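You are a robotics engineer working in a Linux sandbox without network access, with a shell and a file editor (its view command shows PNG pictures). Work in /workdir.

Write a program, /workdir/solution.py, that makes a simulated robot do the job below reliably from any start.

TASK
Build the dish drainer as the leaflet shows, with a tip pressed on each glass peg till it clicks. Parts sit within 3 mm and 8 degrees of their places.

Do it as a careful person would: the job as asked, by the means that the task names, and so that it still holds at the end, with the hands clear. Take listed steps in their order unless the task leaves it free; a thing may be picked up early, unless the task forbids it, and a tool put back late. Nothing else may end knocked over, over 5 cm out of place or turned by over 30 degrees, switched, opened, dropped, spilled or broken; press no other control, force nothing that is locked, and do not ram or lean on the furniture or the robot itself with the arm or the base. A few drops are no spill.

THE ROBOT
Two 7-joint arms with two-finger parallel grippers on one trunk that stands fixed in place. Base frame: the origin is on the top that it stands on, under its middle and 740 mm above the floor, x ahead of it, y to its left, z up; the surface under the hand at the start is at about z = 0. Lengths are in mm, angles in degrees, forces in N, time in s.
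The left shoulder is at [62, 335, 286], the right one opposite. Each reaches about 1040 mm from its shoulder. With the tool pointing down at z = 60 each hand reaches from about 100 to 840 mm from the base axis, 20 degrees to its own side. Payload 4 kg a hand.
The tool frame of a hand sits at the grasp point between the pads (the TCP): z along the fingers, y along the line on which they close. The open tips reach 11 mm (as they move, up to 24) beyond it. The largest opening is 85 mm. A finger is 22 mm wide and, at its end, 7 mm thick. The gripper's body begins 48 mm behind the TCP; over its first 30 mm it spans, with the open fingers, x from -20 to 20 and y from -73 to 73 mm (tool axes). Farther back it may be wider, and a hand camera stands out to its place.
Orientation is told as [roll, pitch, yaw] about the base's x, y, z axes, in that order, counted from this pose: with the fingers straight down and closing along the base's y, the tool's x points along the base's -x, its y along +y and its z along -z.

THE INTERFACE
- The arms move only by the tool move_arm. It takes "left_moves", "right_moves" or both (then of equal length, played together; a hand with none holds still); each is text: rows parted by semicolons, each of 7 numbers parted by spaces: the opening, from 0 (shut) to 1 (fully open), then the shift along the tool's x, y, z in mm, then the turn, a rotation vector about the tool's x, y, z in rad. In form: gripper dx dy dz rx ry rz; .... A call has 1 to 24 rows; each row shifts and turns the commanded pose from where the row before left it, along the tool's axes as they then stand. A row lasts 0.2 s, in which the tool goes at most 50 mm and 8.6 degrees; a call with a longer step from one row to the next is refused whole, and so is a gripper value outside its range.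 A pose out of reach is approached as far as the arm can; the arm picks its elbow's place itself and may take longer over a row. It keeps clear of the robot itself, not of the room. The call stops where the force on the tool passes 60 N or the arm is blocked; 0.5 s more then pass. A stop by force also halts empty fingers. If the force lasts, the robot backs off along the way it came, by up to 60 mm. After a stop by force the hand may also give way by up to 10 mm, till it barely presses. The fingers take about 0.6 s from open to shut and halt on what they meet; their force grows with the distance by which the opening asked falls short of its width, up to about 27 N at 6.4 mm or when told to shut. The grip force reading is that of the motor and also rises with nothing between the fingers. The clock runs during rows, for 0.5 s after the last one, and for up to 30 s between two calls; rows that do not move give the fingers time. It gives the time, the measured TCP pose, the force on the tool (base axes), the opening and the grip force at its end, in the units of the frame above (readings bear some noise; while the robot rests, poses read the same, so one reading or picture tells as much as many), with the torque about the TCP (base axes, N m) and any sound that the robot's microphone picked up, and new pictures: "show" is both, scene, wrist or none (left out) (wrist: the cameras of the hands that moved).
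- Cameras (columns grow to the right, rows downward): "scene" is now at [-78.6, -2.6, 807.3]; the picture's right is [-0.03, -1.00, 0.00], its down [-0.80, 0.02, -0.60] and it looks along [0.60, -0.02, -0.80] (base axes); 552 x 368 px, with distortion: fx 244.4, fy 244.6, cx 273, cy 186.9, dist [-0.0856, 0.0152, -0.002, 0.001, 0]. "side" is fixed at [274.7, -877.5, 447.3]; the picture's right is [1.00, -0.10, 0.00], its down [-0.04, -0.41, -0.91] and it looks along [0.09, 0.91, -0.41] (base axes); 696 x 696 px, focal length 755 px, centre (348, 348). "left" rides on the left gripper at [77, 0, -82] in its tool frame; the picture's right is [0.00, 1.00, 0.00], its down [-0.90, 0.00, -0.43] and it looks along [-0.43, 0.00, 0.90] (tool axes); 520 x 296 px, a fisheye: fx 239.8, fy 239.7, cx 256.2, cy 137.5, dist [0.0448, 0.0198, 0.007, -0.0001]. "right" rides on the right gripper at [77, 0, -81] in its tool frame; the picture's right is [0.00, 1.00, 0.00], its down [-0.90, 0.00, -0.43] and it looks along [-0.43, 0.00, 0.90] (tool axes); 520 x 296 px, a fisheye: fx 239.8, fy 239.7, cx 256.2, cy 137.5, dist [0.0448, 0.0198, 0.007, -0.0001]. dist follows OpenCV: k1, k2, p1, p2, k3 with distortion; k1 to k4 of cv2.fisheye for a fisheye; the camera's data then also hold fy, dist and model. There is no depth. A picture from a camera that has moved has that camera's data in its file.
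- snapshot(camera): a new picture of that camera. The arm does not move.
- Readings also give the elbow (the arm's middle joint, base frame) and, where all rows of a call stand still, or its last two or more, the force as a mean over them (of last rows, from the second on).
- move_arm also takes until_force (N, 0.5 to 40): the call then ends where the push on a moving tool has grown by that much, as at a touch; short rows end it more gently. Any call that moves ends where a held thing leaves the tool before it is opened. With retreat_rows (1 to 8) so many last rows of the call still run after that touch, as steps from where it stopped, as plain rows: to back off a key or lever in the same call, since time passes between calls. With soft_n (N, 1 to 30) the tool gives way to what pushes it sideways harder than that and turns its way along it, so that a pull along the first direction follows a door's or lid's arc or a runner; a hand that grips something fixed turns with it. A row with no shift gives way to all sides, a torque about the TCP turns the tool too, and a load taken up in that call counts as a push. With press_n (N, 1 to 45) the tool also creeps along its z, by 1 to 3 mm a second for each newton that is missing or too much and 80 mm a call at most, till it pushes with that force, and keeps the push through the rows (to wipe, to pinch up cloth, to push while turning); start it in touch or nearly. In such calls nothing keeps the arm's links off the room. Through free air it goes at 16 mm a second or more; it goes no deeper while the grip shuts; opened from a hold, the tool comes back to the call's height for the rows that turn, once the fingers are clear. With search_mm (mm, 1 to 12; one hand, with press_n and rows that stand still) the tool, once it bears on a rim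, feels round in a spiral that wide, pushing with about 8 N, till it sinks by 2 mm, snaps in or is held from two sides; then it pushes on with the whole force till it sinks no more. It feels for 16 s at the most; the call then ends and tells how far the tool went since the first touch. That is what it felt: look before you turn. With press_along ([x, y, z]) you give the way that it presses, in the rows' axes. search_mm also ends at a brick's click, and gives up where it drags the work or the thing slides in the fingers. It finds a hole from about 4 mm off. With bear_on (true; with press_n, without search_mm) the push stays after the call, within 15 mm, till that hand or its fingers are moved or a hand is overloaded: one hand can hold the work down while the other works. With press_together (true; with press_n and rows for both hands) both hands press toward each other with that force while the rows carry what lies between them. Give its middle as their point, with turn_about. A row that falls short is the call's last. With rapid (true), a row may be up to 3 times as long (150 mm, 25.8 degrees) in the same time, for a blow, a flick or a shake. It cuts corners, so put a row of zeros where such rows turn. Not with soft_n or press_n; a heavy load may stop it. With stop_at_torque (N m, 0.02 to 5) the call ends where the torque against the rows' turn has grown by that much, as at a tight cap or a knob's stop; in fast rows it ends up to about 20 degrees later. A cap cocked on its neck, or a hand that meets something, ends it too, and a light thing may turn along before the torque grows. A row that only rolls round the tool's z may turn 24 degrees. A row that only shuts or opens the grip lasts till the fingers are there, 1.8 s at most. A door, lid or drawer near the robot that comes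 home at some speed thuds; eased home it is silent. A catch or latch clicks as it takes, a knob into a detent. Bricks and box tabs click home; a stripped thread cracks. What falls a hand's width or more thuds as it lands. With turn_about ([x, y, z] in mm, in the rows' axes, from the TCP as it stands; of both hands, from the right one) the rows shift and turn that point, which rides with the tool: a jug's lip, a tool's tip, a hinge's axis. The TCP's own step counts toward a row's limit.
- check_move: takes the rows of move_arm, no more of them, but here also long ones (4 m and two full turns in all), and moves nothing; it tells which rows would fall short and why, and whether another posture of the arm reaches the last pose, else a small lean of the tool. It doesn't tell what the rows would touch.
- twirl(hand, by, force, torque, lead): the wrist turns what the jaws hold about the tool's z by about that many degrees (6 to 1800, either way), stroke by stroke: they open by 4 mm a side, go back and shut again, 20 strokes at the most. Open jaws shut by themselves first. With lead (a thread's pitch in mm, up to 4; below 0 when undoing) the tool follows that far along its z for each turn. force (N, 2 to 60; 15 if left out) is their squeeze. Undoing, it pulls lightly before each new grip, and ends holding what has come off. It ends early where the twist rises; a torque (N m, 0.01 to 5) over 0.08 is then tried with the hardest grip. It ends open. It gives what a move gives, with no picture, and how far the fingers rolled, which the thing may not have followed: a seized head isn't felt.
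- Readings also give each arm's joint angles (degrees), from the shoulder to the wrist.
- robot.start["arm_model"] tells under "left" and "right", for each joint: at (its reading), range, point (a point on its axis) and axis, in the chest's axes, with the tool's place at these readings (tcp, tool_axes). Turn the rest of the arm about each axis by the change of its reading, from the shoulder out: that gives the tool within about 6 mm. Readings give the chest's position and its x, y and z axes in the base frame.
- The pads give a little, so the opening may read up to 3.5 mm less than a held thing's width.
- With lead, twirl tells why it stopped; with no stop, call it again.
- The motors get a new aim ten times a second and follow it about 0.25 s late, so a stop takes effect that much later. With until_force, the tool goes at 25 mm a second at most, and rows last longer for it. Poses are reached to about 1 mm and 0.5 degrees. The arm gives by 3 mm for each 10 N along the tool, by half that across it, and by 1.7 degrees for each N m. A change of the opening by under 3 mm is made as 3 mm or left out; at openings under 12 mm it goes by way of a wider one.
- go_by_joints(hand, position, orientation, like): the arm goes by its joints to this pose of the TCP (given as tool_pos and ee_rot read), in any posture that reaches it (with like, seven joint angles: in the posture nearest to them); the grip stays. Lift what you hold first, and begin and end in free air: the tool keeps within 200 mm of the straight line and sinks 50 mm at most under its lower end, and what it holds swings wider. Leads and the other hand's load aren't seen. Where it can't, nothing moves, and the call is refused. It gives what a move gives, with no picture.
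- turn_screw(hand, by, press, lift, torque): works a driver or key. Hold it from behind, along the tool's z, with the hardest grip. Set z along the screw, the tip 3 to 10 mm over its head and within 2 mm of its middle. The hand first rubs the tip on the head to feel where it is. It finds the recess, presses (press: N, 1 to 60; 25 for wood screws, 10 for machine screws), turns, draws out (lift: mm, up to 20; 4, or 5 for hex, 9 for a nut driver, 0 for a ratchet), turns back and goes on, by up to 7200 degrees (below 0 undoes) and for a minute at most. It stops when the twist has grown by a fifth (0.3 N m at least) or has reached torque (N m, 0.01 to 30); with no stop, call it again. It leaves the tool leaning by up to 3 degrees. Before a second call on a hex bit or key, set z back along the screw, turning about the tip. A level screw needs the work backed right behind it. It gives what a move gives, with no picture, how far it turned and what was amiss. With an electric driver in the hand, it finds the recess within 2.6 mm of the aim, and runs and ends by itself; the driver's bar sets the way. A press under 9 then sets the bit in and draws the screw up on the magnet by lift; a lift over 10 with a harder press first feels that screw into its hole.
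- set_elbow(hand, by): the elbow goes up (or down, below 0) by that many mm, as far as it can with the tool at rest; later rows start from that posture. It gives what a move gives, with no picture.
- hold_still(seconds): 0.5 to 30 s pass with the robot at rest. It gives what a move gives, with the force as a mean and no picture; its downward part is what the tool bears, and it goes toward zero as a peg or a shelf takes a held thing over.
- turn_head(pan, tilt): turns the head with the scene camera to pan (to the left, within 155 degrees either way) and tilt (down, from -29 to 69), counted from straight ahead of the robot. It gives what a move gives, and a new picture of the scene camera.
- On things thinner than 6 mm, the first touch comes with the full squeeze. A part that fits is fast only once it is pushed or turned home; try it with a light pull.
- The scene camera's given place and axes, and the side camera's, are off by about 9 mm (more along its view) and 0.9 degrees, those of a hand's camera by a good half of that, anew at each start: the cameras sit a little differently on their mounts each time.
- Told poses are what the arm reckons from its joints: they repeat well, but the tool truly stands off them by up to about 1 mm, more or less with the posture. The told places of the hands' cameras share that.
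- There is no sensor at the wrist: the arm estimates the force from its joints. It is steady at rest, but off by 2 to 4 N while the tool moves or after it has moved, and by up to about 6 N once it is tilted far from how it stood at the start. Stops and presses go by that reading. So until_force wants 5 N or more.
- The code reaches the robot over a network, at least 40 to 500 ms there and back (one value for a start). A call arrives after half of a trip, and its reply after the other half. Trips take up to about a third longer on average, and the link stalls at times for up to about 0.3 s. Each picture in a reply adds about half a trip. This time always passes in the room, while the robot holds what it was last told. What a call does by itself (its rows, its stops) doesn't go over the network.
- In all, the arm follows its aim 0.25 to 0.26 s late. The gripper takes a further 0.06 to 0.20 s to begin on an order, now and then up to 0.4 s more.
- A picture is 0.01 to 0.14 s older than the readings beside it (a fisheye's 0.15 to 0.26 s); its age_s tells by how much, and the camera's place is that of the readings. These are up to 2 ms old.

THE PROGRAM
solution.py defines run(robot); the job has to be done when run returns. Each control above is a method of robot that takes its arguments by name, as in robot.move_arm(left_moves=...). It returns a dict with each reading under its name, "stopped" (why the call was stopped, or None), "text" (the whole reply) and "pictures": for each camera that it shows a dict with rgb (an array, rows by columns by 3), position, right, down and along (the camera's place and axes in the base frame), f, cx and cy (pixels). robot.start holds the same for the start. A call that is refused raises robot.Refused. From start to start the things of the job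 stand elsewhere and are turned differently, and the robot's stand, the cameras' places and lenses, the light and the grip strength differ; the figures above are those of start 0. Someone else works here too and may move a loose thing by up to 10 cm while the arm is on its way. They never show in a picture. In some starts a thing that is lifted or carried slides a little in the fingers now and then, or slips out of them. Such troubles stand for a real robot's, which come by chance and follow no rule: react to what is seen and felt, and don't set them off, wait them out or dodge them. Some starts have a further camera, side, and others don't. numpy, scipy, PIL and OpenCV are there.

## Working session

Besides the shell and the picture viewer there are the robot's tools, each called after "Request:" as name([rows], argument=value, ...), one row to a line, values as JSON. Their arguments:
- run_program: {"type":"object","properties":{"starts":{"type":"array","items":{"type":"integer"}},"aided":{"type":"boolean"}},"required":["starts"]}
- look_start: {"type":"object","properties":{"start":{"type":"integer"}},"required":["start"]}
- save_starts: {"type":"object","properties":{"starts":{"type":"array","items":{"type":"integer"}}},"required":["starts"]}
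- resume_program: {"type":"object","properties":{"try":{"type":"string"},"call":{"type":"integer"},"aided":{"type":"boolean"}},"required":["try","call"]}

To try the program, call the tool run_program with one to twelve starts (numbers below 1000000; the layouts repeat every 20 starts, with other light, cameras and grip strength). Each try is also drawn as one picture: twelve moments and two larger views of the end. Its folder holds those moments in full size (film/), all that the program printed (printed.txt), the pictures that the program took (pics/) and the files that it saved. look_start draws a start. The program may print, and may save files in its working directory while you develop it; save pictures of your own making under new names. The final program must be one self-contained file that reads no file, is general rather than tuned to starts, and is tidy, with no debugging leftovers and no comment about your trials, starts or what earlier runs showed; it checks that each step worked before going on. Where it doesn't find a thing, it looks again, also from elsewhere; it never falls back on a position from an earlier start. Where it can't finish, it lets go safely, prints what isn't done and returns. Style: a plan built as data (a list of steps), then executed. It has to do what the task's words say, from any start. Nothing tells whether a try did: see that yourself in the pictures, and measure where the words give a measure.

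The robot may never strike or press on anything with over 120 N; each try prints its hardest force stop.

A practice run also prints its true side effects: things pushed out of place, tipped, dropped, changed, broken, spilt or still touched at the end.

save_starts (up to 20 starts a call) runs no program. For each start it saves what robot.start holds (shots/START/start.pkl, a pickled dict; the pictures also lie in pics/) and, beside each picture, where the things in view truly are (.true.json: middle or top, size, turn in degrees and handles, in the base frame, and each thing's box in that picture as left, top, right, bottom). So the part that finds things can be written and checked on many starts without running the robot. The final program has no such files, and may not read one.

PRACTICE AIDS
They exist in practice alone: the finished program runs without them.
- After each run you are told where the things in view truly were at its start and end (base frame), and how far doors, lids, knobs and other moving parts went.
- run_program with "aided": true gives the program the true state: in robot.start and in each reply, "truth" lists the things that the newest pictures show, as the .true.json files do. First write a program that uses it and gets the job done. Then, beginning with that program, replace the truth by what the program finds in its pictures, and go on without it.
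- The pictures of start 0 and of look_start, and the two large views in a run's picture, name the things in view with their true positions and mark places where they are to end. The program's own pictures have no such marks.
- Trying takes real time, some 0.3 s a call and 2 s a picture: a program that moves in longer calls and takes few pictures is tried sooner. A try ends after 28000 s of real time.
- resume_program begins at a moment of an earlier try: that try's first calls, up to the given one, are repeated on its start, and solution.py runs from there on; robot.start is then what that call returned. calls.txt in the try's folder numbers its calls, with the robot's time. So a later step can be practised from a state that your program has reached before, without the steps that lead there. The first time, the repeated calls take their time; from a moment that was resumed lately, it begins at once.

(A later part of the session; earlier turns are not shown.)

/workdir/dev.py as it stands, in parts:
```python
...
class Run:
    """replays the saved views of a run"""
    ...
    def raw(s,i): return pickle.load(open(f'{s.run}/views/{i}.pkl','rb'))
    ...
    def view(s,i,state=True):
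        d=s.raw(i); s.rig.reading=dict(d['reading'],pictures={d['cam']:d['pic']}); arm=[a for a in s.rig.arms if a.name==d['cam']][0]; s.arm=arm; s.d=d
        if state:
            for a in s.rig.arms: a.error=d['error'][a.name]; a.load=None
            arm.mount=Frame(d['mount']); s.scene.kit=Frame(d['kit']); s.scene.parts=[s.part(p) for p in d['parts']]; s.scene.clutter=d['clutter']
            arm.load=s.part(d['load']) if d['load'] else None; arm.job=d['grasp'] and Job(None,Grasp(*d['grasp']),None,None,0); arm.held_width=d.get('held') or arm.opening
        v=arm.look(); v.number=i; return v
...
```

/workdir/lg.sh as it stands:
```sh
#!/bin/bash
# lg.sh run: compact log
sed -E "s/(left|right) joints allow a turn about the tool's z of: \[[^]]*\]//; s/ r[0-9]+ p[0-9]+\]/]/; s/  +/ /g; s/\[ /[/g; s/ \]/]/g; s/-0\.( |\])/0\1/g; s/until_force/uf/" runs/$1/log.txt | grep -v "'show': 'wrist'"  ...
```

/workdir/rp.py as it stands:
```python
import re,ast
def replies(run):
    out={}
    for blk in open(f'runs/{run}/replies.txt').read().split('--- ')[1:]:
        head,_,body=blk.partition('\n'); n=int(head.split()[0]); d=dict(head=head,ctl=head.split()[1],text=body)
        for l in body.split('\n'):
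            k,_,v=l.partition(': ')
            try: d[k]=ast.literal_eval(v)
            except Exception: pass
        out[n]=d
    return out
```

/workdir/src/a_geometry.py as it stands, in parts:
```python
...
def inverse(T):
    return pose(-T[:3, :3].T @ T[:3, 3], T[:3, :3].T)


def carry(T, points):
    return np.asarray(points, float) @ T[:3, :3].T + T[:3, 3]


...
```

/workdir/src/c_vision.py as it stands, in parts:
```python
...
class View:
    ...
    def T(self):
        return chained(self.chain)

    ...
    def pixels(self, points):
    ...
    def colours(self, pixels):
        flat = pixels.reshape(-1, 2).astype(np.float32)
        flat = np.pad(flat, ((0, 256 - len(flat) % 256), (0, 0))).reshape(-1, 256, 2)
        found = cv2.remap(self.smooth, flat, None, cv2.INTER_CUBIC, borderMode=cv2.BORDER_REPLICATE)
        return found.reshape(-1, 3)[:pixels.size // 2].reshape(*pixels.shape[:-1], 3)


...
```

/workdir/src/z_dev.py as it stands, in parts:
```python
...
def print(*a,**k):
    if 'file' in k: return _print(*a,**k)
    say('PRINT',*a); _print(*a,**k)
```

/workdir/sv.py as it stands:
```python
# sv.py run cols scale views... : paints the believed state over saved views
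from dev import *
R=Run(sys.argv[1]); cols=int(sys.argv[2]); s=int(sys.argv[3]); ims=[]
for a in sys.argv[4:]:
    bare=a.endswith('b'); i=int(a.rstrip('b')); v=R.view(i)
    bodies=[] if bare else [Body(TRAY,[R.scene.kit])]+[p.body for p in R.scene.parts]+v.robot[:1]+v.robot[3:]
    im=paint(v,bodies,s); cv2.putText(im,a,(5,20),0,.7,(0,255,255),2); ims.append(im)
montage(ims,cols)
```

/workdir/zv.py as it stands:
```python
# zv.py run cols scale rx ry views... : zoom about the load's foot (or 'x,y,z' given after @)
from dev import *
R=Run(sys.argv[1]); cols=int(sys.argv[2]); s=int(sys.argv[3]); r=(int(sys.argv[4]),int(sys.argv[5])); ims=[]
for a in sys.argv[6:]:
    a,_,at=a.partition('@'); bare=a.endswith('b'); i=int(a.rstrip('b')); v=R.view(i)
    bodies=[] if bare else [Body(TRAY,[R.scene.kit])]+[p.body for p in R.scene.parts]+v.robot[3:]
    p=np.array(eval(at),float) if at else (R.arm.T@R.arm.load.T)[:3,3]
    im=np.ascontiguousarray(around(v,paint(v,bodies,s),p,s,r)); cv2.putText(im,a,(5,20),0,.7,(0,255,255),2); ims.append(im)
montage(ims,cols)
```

Request:
run_program(starts=[21], aided=true)

```text
start 21: the program ran to its end; ended at 106 s after 68 calls; force stops 0; side effects: none; picture: runs/011_start21/film.png
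truly, at the start (base frame, mm): bamboo rail middle [156.0, 157.0, 17.0], turned -59.0 degrees; bamboo rail middle [292.0, 258.0, 22.0], turned -90.0 degrees; plate hoop middle [415.0, 342.0, 60.0], turned -90.0 degrees; plate hoop middle [415.0, 308.0, 60.0], turned -90.0 degrees; plate hoop middle [415.0, 274.0, 60.0], turned -90.0 degrees; plate hoop middle [415.0, 240.0, 60.0], turned -90.0 degrees; plate hoop middle [415.0, 206.0, 60.0], turned -90.0 degrees; plate hoop middle [415.0, 172.0, 60.0], turned -90.0 degrees; glass peg middle [463.0, -240.0, 60.0], turned -90.0 degrees; glass peg middle [463.0, -287.0, 60.0], turned -90.0 degrees; glass peg middle [463.0, -334.0, 60.0], turned -90.0 degrees; glass peg middle [463.0, -381.0, 60.0], turned -90.0 degrees; glass peg middle [463.0, -428.0, 60.0], turned -90.0 degrees; cutlery pot middle [396.0, -291.0, 50.0], turned -5.0 degrees; pot divider middle [358.0, -385.0, 58.0], turned -90.0 degrees; peg tip middle [237.0, -10.0, 21.0], turned 53.0 degrees
truly, at the end (base frame, mm): bamboo rail middle [156.0, 157.0, 17.0], turned -59.0 degrees; bamboo rail middle [292.0, 258.0, 22.0], turned -90.0 degrees; plate hoop middle [415.0, 342.0, 60.0], turned -90.0 degrees; plate hoop middle [415.0, 308.0, 60.0], turned -90.0 degrees; plate hoop middle [415.0, 274.0, 60.0], turned -90.0 degrees; plate hoop middle [415.0, 240.0, 60.0], turned -90.0 degrees; plate hoop middle [415.0, 206.0, 60.0], turned -90.0 degrees; plate hoop middle [415.0, 172.0, 60.0], turned -90.0 degrees; glass peg middle [463.0, -240.0, 60.0], turned -90.0 degrees; glass peg middle [463.0, -287.0, 60.0], turned -90.0 degrees; glass peg middle [463.0, -334.0, 60.0], turned -90.0 degrees; glass peg middle [463.0, -381.0, 60.0], turned -90.0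 degrees; glass peg middle [463.0, -428.0, 60.0], turned -90.0 degrees; cutlery pot middle [396.0, -291.0, 50.0], turned -5.0 degrees; pot divider middle [358.0, -385.0, 58.0], turned -90.0 degrees; peg tip middle [237.0, -10.0, 21.0], turned 53.0 degrees
```

```bash
cd /workdir; sed -E 's/  +/ /g; s/\[ /[/g; s/ \]/]/g' runs/011_start21/noise.txt | cut -d']' -f1,2
```

```text
swing [-0.17 0.1 0.5 -0.3 0.1 -0.1]
zero [-0.17 0.1 0.5 -0.3 0.1 -0.1] [-1.9 0.1 -0.5
zero [-0.17 0.1 0.5 -0.3 0.1 -0.1] [-1.9 0.1 -0.6
zero [-0.17 0.1 0.5 -0.3 0.1 -0.1] [-2. 0.1 -0.5
down3 [-0.22 0.01 0.2 -0.3 0. -0.2] [-1. 0.7 -0.4
down3 [0.02 -0.36 -0.3 -0.3 0. -0.1] [-0.7 1.4 -0.6
down3 [0.18 -0.68 0. -0.3 0.1 -0.2] [-0.6 1.2 -0.4
down3 [0.09 -0.05 -0.1 -0.3 0. -0.1] [-1.5 1.7 0.6
down3 [0.35 -0.2 -0.2 -0.3 0. -0.2] [-0.9 1.4 0.9
down3 [0.3 -0.29 0.6 -0.3 0. -0.2] [-1.4 1.4 0.6
down3 [0.02 -0.36 0. -0.3 0.1 -0.2] [-0.9 1.8 0.4
down3 [0.12 -0.19 -0.3 -0.3 0. -0.2] [-1.7 2.3 0.3
down3 [0.2 -0.46 0.5 -0.3 0.1 -0.1] [-0.8 2.3 1.1
down3 [-0.06 -0.31 0.1 -0.3 0.1 -0.2] [-0.5 2. 1.7
zero [-0.11 -0.4 -0.1 -0.3 0.1 -0.1] [-0.6 2. 1.7
zero [-0.11 -0.4 0. -0.3 0.1 -0.1] [-0.5 2. 1.7
down.5 [-0.11 -0.4 -0.5 -0.3 0.1 -0.1] [-0.5 2. 1.7
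down.5 [0.02 -0.36 0.2 -0.3 0. -0.1] [-0.4 1.8 2.3
down.5 [-0.03 -0.45 -0.4 -0.3 0.1 -0.1] [-0.4 1.7 2.3
down.5 [0.07 -0.27 0.1 -0.3 0. -0.1] [-0.1 1. 1.7
down.5 [0.07 -0.27 -0.5 -0.3 0.1 -0.1] [0. 1. 1.7
down.5 [-0.06 -0.31 0.1 -0.3 0. -0.1] [-0.3 1.3 1.7
up3 [-0.11 -0.4 0. -0.2 0.1 -0.2] [-0.4 1. -0.8
up3 [0. 0. -0.4 -0.2 0.1 -0.2] [-1.1 1.6 -1.
up3 [-0.12 0.19 0.1 -0.2 0.1 -0.1] [-1.3 2.1 -2.
up3 [0. 0. 0. -0.2 0.1 -0.2] [-2.2 1.7 -1.7
up3 [-0.04 0.14 -0.5 -0.2 0.1 -0.1] [-1.3 1.2 -1.6
x.3 [-0.34 0.14 -0.5 -0.3 0.1 -0.1] [-1.3 1.2 -1.6
x.3 [0.16 -0.09 -0.3 -0.3 0.1 -0.1] [-1.8 1.6 -1.5
x.3 [-0.28 -0.13 -0.3 -0.3 0.1 -0.2] [-1.7 1.6 -1.5
x.3 [-0.58 -0.13 -0.3 -0.3 0.1 -0.2] [-1.8 1.7 -1.4
x.3 [0.26 -0.55 -0.3 -0.3 0.1 -0.2] [-1.6 1.9 -1.2
x.3 [-0.04 -0.55 -0.2 -0.3 0.1 -0.2] [-1.6 1.9 -1.1
x-.3 [0.26 -0.55 -0.2 -0.3 0.1 -0.2] [-1.6 1.8 -1.2
x-.3 [0.56 -0.55 -0.2 -0.3 0.1 -0.2] [-1.5 1.8 -1.2
x-.3 [-0.23 -0.04 0. -0.3 0.1 -0.2] [-1.1 1.5 -0.8
x-.3 [0.07 -0.04 0. -0.3 0.1 -0.2] [-1.1 1.6 -0.9
x-.3 [0.37 -0.04 0. -0.3 0.1 -0.2] [-1.1 1.6 -0.8
x-.3 [-0.31 0.06 0.1 -0.3 0.1 -0.1] [-0.8 1.9 -0.4
tiny [-0.28 0.15 0. -0.3 0.1 -0.1] [-0.9 1.9 -0.3
tiny [-0.3 0.15 0.1 -0.3 0.1 -0.1] [-0.9 1.9 -0.3
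tiny [-0.32 0.15 0.1 -0.3 0.1 -0.1] [-0.9 1.9 -0.4
tiny [-0.34 0.15 0.1 -0.3 0.1 -0.2] [-0.9 2. -0.3
down3 rest [-0.39 0.06 0. -0.3 0.1 -0.1] [-0.8 0.8 0.1
down3 rest [-0.23 -0.26 -0.3 -0.3 0.1 -0.1] [-0.8 1.4 0.4
down3 rest [0.08 -0.32 0.5 -0.3 0.1 -0.1] [-0.3 1.4 0.5
down3 rest [0.17 -0.37 -0.2 -0.3 0.1 -0.1] [0.2 2.1 0.3
down3 rest [-0.13 -0.09 0.1 -0.3 0.1 -0.1] [0.9 1.4 0.7
down3 uf [-0.13 -0.09 -0.2 -0.3 0. -0.1] [0.5 1.7 0.8
down3 uf [0.14 -0.01 0.3 -0.3 0. -0.1] [-0.9 2.1 0.7
down3 uf [0.27 -0.2 0.4 -0.3 0. -0.1] [-1.9 1.4 0.9
down3 uf [0.08 -0.32 0.4 -0.3 0. -0.1] [-1.3 1.4 1.6
down3 uf [0.09 -0.1 0. -0.3 0.1 -0.2] [-1.5 1.9 1.8
down12 [-0.34 0.15 0.1 -0.3 0.1 -0.1] [-2.7 1. 1.1
down12 [-0.08 -0. 0.2 -0.3 0. -0.1] [-1. 1.5 0.3
down12 [0.07 0.26 0.2 -0.3 0.1 -0.1] [-2.1 1.1 0.9
up20 [0.14 -0.01 0. -0.2 0.1 -0.2] [-1.4 1.5 -1.5
down20 [-0.13 -0.09 0.4 -0.3 0.1 -0.2] [-0.8 1.4 0.2
up20 [0.2 -0.51 -0.3 -0.2 0.1 -0.2] [0. 2.5 -2.1
down20 [-0.41 0.42 0.6 -0.3 0. -0.1] [-0.8 1.2 -1.
up20 [-0.32 -0.21 0. -0.2 0.1 -0.2] [-0.5 0.9 -0.9
down20 [-0.23 0.55 0.6 -0.3 0. -0.1] [-1.2 0.8 -0.7
up20 [-0.16 -0.53 -0.3 -0.2 0.1 -0.1] [-0.9 1.4 -2.2
down20 [-0.38 0.29 -0.5 -0.3 0. -0.1] [-1.5 1.8 0.
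soft [-0.12 0.14 0.4 -0.3 0. -0.1] [-2.6 2.4 1.2
soft [0.08 -0.32 -0.3 -0.3 0.1 -0.1] [-3.1 0.9 0.4
soft [-0.13 -0.09 0.3 -0.3 0. -0.2] [-2. 1.4 0.8
soft [0.08 -0.32 -0.2 -0.3 0. -0.1] [-1.5 0.9 2.
```

```bash
cd /workdir; export OMP_NUM_THREADS=1 OPENBLAS_NUM_THREADS=1; python3 - <<'E'
from rp import replies
P=replies('010_start25')
for n in list(range(238,243))+list(range(199,207)):
    d=P[n]; a='right' if 'right' in d['head'] else 'left'; print(n,d['head'][:20],d['head'][-30:],d[a+'_tool_pos'],d[a+'_ee_rot'],d[a+'_contact_force'],d[a+'_joint angles'] if n>230 else '',[l[:60] for l in d['text'].split('\n') if l.startswith(('heard','stopped'))])
E
./lg.sh 010_start25 140 | grep -E "=====|job.* g[0-9]|PRINT|SET_|taken|verify" | awk '/===== tip 4/{c++} c>=2' | sed -E "s/^\[[0-9]+s /[/" | head -50;  python3 sv.py 010_start25 3 1 41 42 43 44 53 54 83 84 84b
```

```text
238 238 move_arm {'right 0000; 0.3..', 'show': 'wrist'} [231.5, -414.1, 68.6] [-0.4, 30.4, -0.1] [-0.6, -2.8, 0.2] [18.7, 41.8, 46.9, 128.2, -19.7, 51.5, -136.2] []
239 239 move_arm {'right 10 0.00085', 'until_force': 9} [214.9, -414.4, 38.2] [-0.4, 30.4, -0.1] [0.3, -0.7, 1.6] [15.7, 45.7, 43.3, 131.6, -23.9, 44.4, -132.8] []
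240 240 move_arm {'right 0028; 0...', 'until_force': 9} [212.5, -414.2, 35.0] [-0.1, 30.4, -0.1] [0.1, -1.2, 1.6] [14.9, 46.1, 42.7, 131.9, -24.5, 43.7, -132.0] ['stopped in row 3 (right hand): the force on the tool changed']
241 241 move_arm {'right 00000 0.00000 0.00000; 0.3..'} [212.6, -414.3, 35.1] [-0.1, 30.5, -0.1] [0.1, -1.2, 1.7] [15.0, 46.1, 42.7, 131.9, -24.5, 43.7, -132.0] []
242 242 move_arm {'right 0.00038 0.00034 0.00021; 0..'} [232.4, -413.9, 68.4] [-0.2, 30.7, -0.1] [-0.3, -3.0, -1.3] [18.7, 42.3, 47.1, 127.7, -20.1, 52.2, -135.8] []
199 199 go_by_joints {'h 75574546, 149.996952865160..'} [461.3, 26.2, 188.3] [0.1, -0.1, 150.0] [-0.3, -1.5, -0.1]  []
200 200 move_arm {'left_ 0000; 0.0..', 'show': 'wrist'} [461.1, 26.2, 188.5] [0.1, -0.1, 150.0] [-0.3, -1.4, -0.1]  []
201 201 move_arm {'left_ 00004; 0..', 'until_force': 6} [464.4, 24.3, 158.1] [0.1, -0.1, 150.0] [-0.3, -1.4, 1.6]  ['stopped in row 14 (left hand): the force on the tool changed']
202 202 move_arm {'left_ .00014 0.00013 -0.00005; 0..'} [463.1, 25.0, 158.0] [0.1, 0.1, 150.0] [-0.2, -1.5, 6.6]  []
203 203 move_arm {'left_ .00014 -0.00074 -0.00005; ..'} [464.6, 24.0, 157.1] [0.2, 0.3, 150.0] [-0.5, -1.1, 9.6]  []
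204 204 move_arm {'left_ 0.00057 -0.00161 -0.00005;..'} [464.6, 24.0, 155.9] [-0.1, 0.0, 150.0] [-0.8, -1.4, 13.0]  []
205 205 move_arm {'left_ -0.00074 -0.00031 -0.00005..'} [463.8, 24.0, 152.2] [-0.1, -0.1, 149.9] [-1.1, -1.5, 10.9]  ['heard: snap']
206 206 move_arm {'left_  0.00000 0.00000 0.00000; ..'} [462.6, 25.1, 152.6] [-0.1, -0.5, 150.0] [-0.9, -1.8, 3.5]  []
[c608] ===== tip 4
[c668] job 8.9s tip[198.4, -413.4, 10.0] tilt0 yaw-0 d194 right g15 cost2.27 pick tilt30 cam0 place tilt30 cam-60
[c673] PRINT tip 4: the peg tip is not as it was last seen
[c726] job 8.4s tip[198.5, -413.4, 10.0] tilt0 yaw-0 d195 right g15 cost2.50 pick tilt30 cam0 place tilt30 cam-60
[c732] PRINT tip 4: the peg tip is not as it was last seen
[c732] job 2.5s tip[194.5, -409.5, 8.4] tilt90 yaw-1 d179 right g35 cost2.50 pick tilt35 cam-1 place tilt55 cam90
[c734] PRINT tip 4: the peg tip is not as it was last seen
[c734] job 4.8s tip[198.8, -96.4, 8.3] tilt90 yaw-180 d194 right g23 cost2.48 pick tilt0 cam-0 place tilt0 cam-0
[c737] PRINT tip 4: the peg tip is not as it was last seen
[c737] job 0.9s tip[199.9, -92.5, 10.1] tilt0 yaw-0 d170 right g0 cost0.93 pick tilt0 cam-0 place tilt0 cam-0
[c743] PRINT tip 4: the fingers missed the peg tip
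[c746] job 0.8s tip[199.4, -92.9, 10.1] tilt0 yaw-0 d195 right g0 cost0.97 pick tilt0 cam-0 place tilt0 cam-0
[c753] PRINT tip 4: the fingers missed the peg tip
[c756] job 0.8s tip[199.7, -92.6, 10.1] tilt0 yaw-0 d195 right g0 cost0.96 pick tilt0 cam-0 place tilt0 cam-0
[c763] PRINT tip 4: the fingers missed the peg tip
[c763] ===== tip 5
[c766] job 0.9s tip[199.5, -92.5, 10.1] tilt0 yaw-0 d195 right g0 cost0.95 pick tilt0 cam-0 place tilt0 cam-0
[c773] PRINT tip 5: the fingers missed the peg tip
[c776] job 0.8s tip[199.8, -92.3, 10.1] tilt0 yaw-0 d195 right g0 cost0.94 pick tilt0 cam-0 place tilt0 cam-0
[c783] PRINT tip 5: the fingers missed the peg tip
[c786] job 0.7s tip[199.8, -92.6, 10.1] tilt0 yaw-0 d195 right g0 cost0.95 pick tilt0 cam-0 place tilt0 cam-0
[c793] PRINT tip 5: the fingers missed the peg tip
[c796] job 0.5s tip[199.7, -92.4, 10.1] tilt0 yaw-0 d195 right g0 cost0.95 pick tilt0 cam-0 place tilt0 cam-0
[c803] PRINT tip 5: the fingers missed the peg tip
[c806] job 0.6s tip[200.0, -92.5, 10.1] tilt0 yaw-0 d195 right g0 cost0.95 pick tilt0 cam-0 place tilt0 cam-0
[c813] taken w 14.1 load [-0.3 0. 0.4 0. 0.5 0.]
[c830] verify tip 5 207 home False 0.28 [-0.1 0.2 8.7 0.2 -0.1 0]
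[c830] PRINT tip 5: the peg tip is not seen in its place
[c834] job 0.7s tip[516.8, -224.1, 8.4] tilt90 yaw-192 d194 right g22 cost2.62 pick tilt0 cam168 place tilt0 cam180
[c837] PRINT tip 5: the peg tip is not as it was last seen
[c837] job 0.7s tip[517.9, -224.4, 10.1] tilt0 yaw-0 d169 right g0 cost0.91 pick tilt0 cam180 place tilt1 cam120
[c839] PRINT tip 5: the peg tip is not as it was last seen
[c839] ===== rail 2
[c843] ===== hoop 1
[c843] ===== hoop 2
[c843] ===== hoop 3
[c843] ===== hoop 4
[c843] ===== hoop 5
[c843] ===== hoop 6
[c843] ===== divider
[c865] job 0.1s divider[331.6, -203.1, 60.0] tilt4 yaw-268 d194 left g0 cost0.72 pick tilt4 cam-178 place tilt0 cam-90
[c869] PRINT divider: the pot divider is not as it was last seen
[c869] job 0.2s divider[316.4, -203.6, 75.1] tilt13 yaw-268 d203 left g0 cost0.75 pick tilt13 cam-178 place tilt0 cam-90
[c872] PRINT divider: the pot divider is not as it was last seen
[c872] job 0.1s divider[315.7, -202.4, 58.8] tilt19 yaw-267 d203 left g0 cost0.90 pick tilt19 cam-177 place tilt0 cam-90
[c879] PRINT divider: the fingers missed the pot divider
[c956] PRINT Not done: tip 4, tip 5, rail 2, hoop 1, hoop 2, hoop 3, hoop 4, hoop 5, hoop 6, divider
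```

View /workdir/v/m.png

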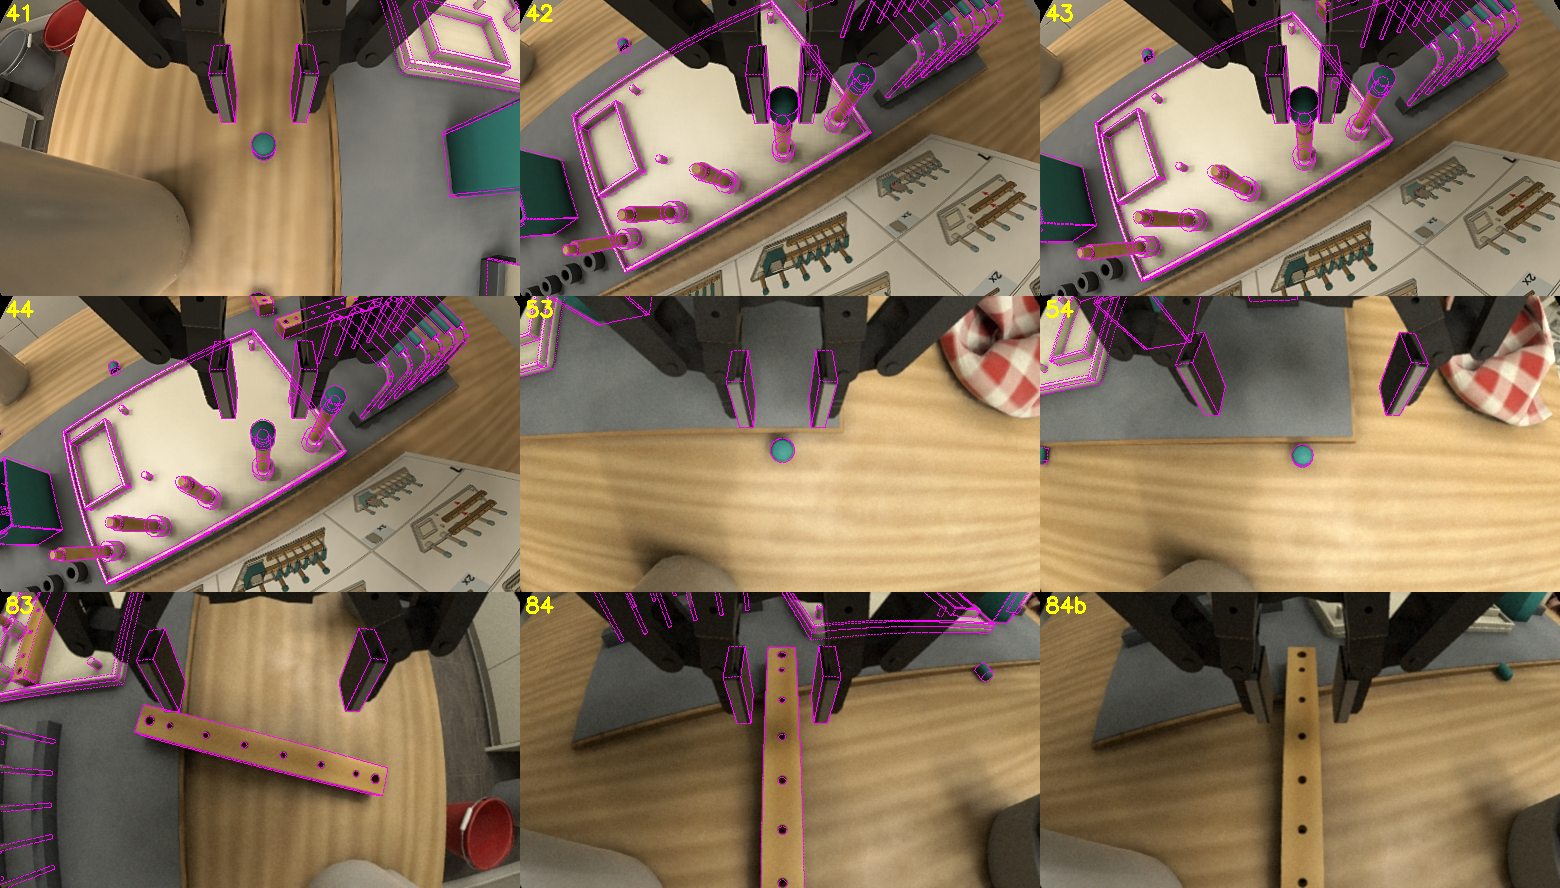

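```bash
cd /workdir; export OMP_NUM_THREADS=1 OPENBLAS_NUM_THREADS=1; sed -i 's/bodies=\[\] if bare else \[Body(TRAY,\[R.scene.kit\])\]/bodies=[] if bare else [Body(KIT,[R.scene.kit])]/' zv.py sv.py; ./lg.sh 010_start25 250 | grep -E "c(73[0-9]|74[0-9]|18[0-6]|17[5-9])\]" | grep -v job | cut -c1-220; python3 - <<'E'
from dev import *
R=Run('010_start25')
print([(i,R.raw(i)['call']) for i in range(R.n) if 730<R.raw(i)['call']<750])
E
```

```text
[404s c176] view 41 (1.9s) -tip[159.4, -261.2, 10.0] tilt0 yaw-0 d170; +tip[159.4, -261.2, 10.0] tilt0 yaw-0 d170;
[412s c180] taken w 14.1 load [0.5 0. 0.1 0. 0.1 0.]
[414s c181] mv 4 {} foot [-304.1 -282.7 62.4 -0.6 0.1 0] F [1.4 -1.5 0.1] w 14.1
[418s c183] mv 1 {} foot [-0.9 0.3 23.7 -0.4 -0.6 0.] F [-0.1 -1.8 -0.4] w 15.2
[419s c184] align 42 load [-6. 0 5.3 0. 5.5 0.] tool [0.6 -1.8 0.2] ok 0.70
[422s c185] mv 1 {'uf': 8} foot [-0.2 -0.3 17.1 -0.2 -0.2 0.] F [0.8 -2.3 0.5] w 16.8
[423s c186] align 43 load [-2.5 0 1.3 0. 2.8 0.] tool [-0.2 0.3 0.2] ok 0.60
[1928s c732] view 187 (4.2s) -tip[194.5, -409.4, 10.0] tilt0 yaw-0 d172; +tip[194.5, -409.5, 8.4] tilt90 yaw-1 d179;
[1928s c732] PRINT tip 4: the peg tip is not as it was last seen
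[1941s c734] view 188 (2.6s) -tip[193.7, -409.5, 8.4] tilt90 yaw-1 d165; +tip[189.1, -409.4, 8.5] tilt90 yaw-182 d175;
[1941s c734] PRINT tip 4: the peg tip is not as it was last seen
[1961s c737] view 189 (2.6s) -tip[199.2, -92.4, 8.4] tilt90 yaw-182 d172; +tip[199.9, -92.5, 10.1] tilt0 yaw-0 d170;
[1961s c737] PRINT tip 4: the peg tip is not as it was last seen
[1967s c739] view 190 (3.5s) -tip[199.2, -92.6, 10.1] tilt0 yaw-0 d167; +tip[199.3, -92.6, 10.1] tilt0 yaw-0 d168;
[1973s c741] ! move_arm stopped in row 3 (right hand): the force on the tool changed by as much as was asked; the commanded pose now lies on the row's line, as far along as the tool got
[1976s c743] PRINT tip 4: the fingers missed the peg tip
[1981s c746] view 191 (3.0s) -tip[199.4, -92.9, 10.1] tilt0 yaw-0 d194; +tip[199.4, -92.9, 10.1] tilt0 yaw-0 d195;
[1988s c749] view 192 (4.3s) -tip[199.5, -92.5, 10.1] tilt0 yaw-0 d167; +tip[199.4, -92.5, 10.1] tilt0 yaw-0 d168;
[(187, 732), (188, 734), (189, 737), (190, 739), (191, 746), (192, 749)]
```

```bash
cd /workdir; export OMP_NUM_THREADS=1 OPENBLAS_NUM_THREADS=1; python3 zv.py 010_start25 6 5 32 34 42 42b 43 43b 54@198,-413,10 54b@198,-413,10 187b@194,-409,10 188b@194,-409,10 189@199,-92,9 189b@199,-92,9 191@199,-92,9 191b@199,-92,9
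```

```text
(no output)
```

View /workdir/v/m.png

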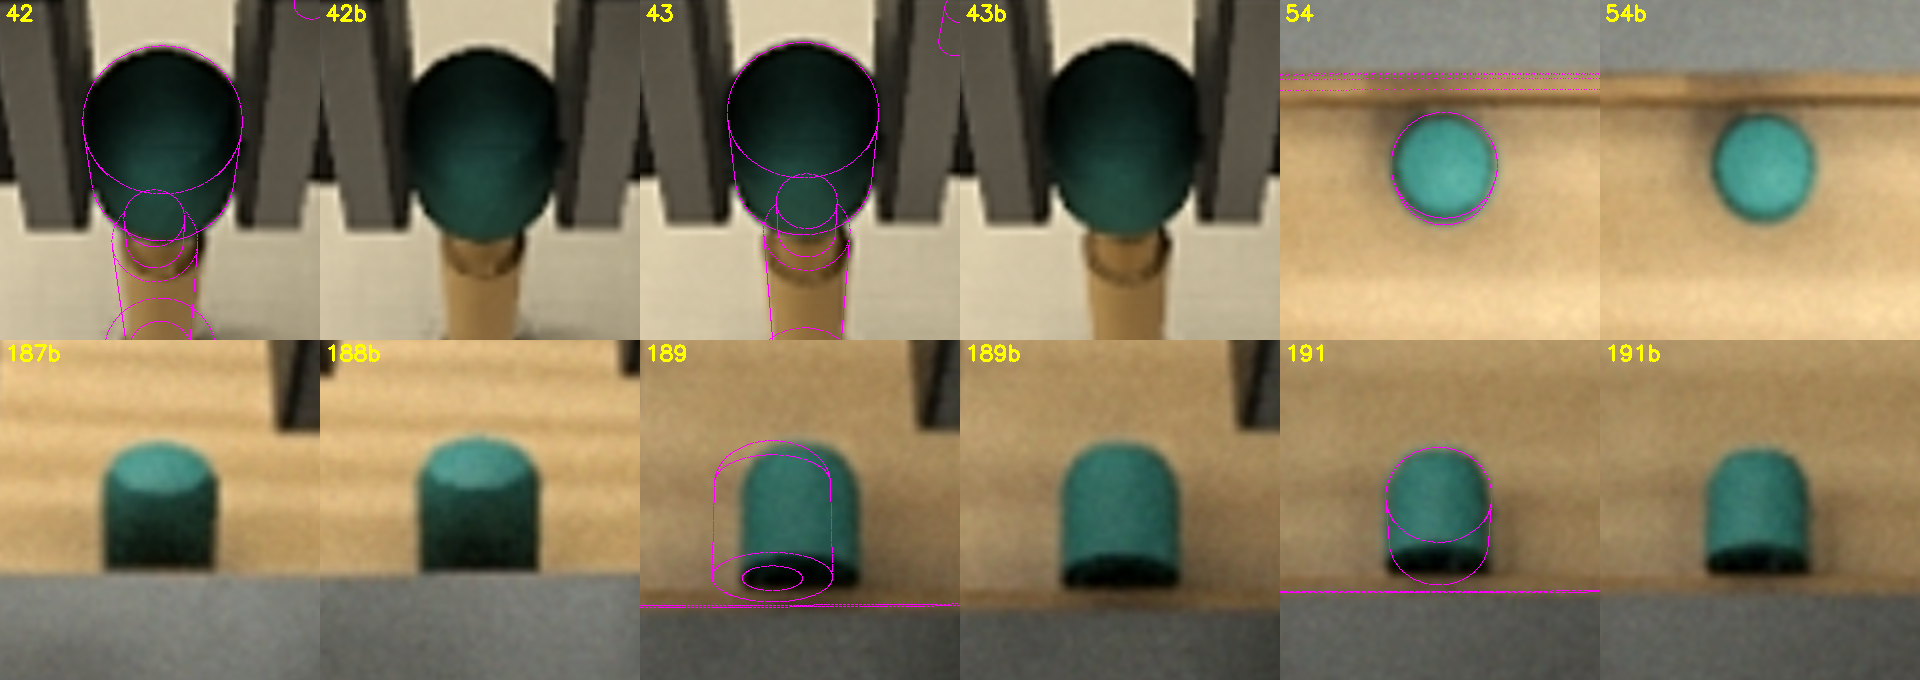

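```bash
cd /workdir; export OMP_NUM_THREADS=1 OPENBLAS_NUM_THREADS=1; cat > t13.py <<'E'
# profile across the board's edges, as seen from above the board and from outside
from dev import *
R=Run('010_start25')
def prof(i,pt,dirn,z):
    v=R.view(i); ds=np.arange(-5,6.1,.5); P=carry(R.scene.kit.T,np.array([pt[0],pt[1],z])+ds[:,None]*np.array(dirn))
    along=np.cross(Z,dirn); c=np.mean([v.colours(v.pixels(P+k*along)) for k in range(-8,9,2)],0)
    eye=carry(inverse(R.scene.kit.T),v.T[:3,3]); print(i,'eye out',round((eye-np.r_[pt,z])@dirn),'up',round(eye[2])); print(' R',c[:,0].round().astype(int)); print(' R/B',(c[:,0]/c[:,2]*10).round().astype(int))
print(np.arange(-5,6.1,.5))
prof(54,(-172,-330),-X,11); prof(189,(-172,-20),-X,11); prof(187,(-172,-345),-X,11); prof(41,(-172,-220),-X,11); prof(83,(-172,330),-X,11)
E
python3 t13.py; python3 zv.py 010_start25 2 4 110 100 85@358,-275,70 85b@358,-275,70 86@358,-150,90 86b@358,-150,90
```

```text
[-5.  -4.5 -4.  -3.5 -3.  -2.5 -2.  -1.5 -1.  -0.5  0.   0.5  1.   1.5  2.   2.5  3.   3.5  4.   4.5  5.   5.5  6. ]
54 eye out 37 up 203
 R [126 126 126 127 128 128 128 128 130 135 144 153 158 161 160 156 149 141 136 136 142 150 154]
 R/B [10 10 10 11 11 11 12 12 14 16 17 19 20 20 21 21 22 22 22 21 20 19 18]
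189 eye out -64 up 161
 R [ 58  58  57  58  60  65  72  81  89  95  99 103 108 113 116 119 120 121 123 124 125 127 128]
 R/B [11 11 11 12 12 13 14 16 17 19 20 20 20 19 19 18 18 18 18 18 18 18 18]
187 eye out -129 up 105
 R [119 119 120 120 120 120 120 120 121 121 122 125 128 134 141 149 159 166 174 178 181 182 181]
 R/B [10 10 10 10 11 11 11 11 11 11 11 11 12 12 13 14 15 15 16 17 17 18 18]
41 eye out 54 up 175
 R [116 116 116 116 116 116 117 115 111 107 113 130 144 149 151 153 154 146 129 106  90  88 100]
 R/B [11 11 11 11 11 11 11 11 12 14 17 18 20 21 22 22 21 21 23 27 31 29 23]
83 eye out 75 up 210
 R [66 66 66 66 66 65 65 64 63 63 63 65 69 75 81 85 87 89 89 88 84 76 65]
 R/B [11 11 11 11 11 11 11 11 11 12 12 13 15 16 18 20 21 22 23 23 23 24 28]
```

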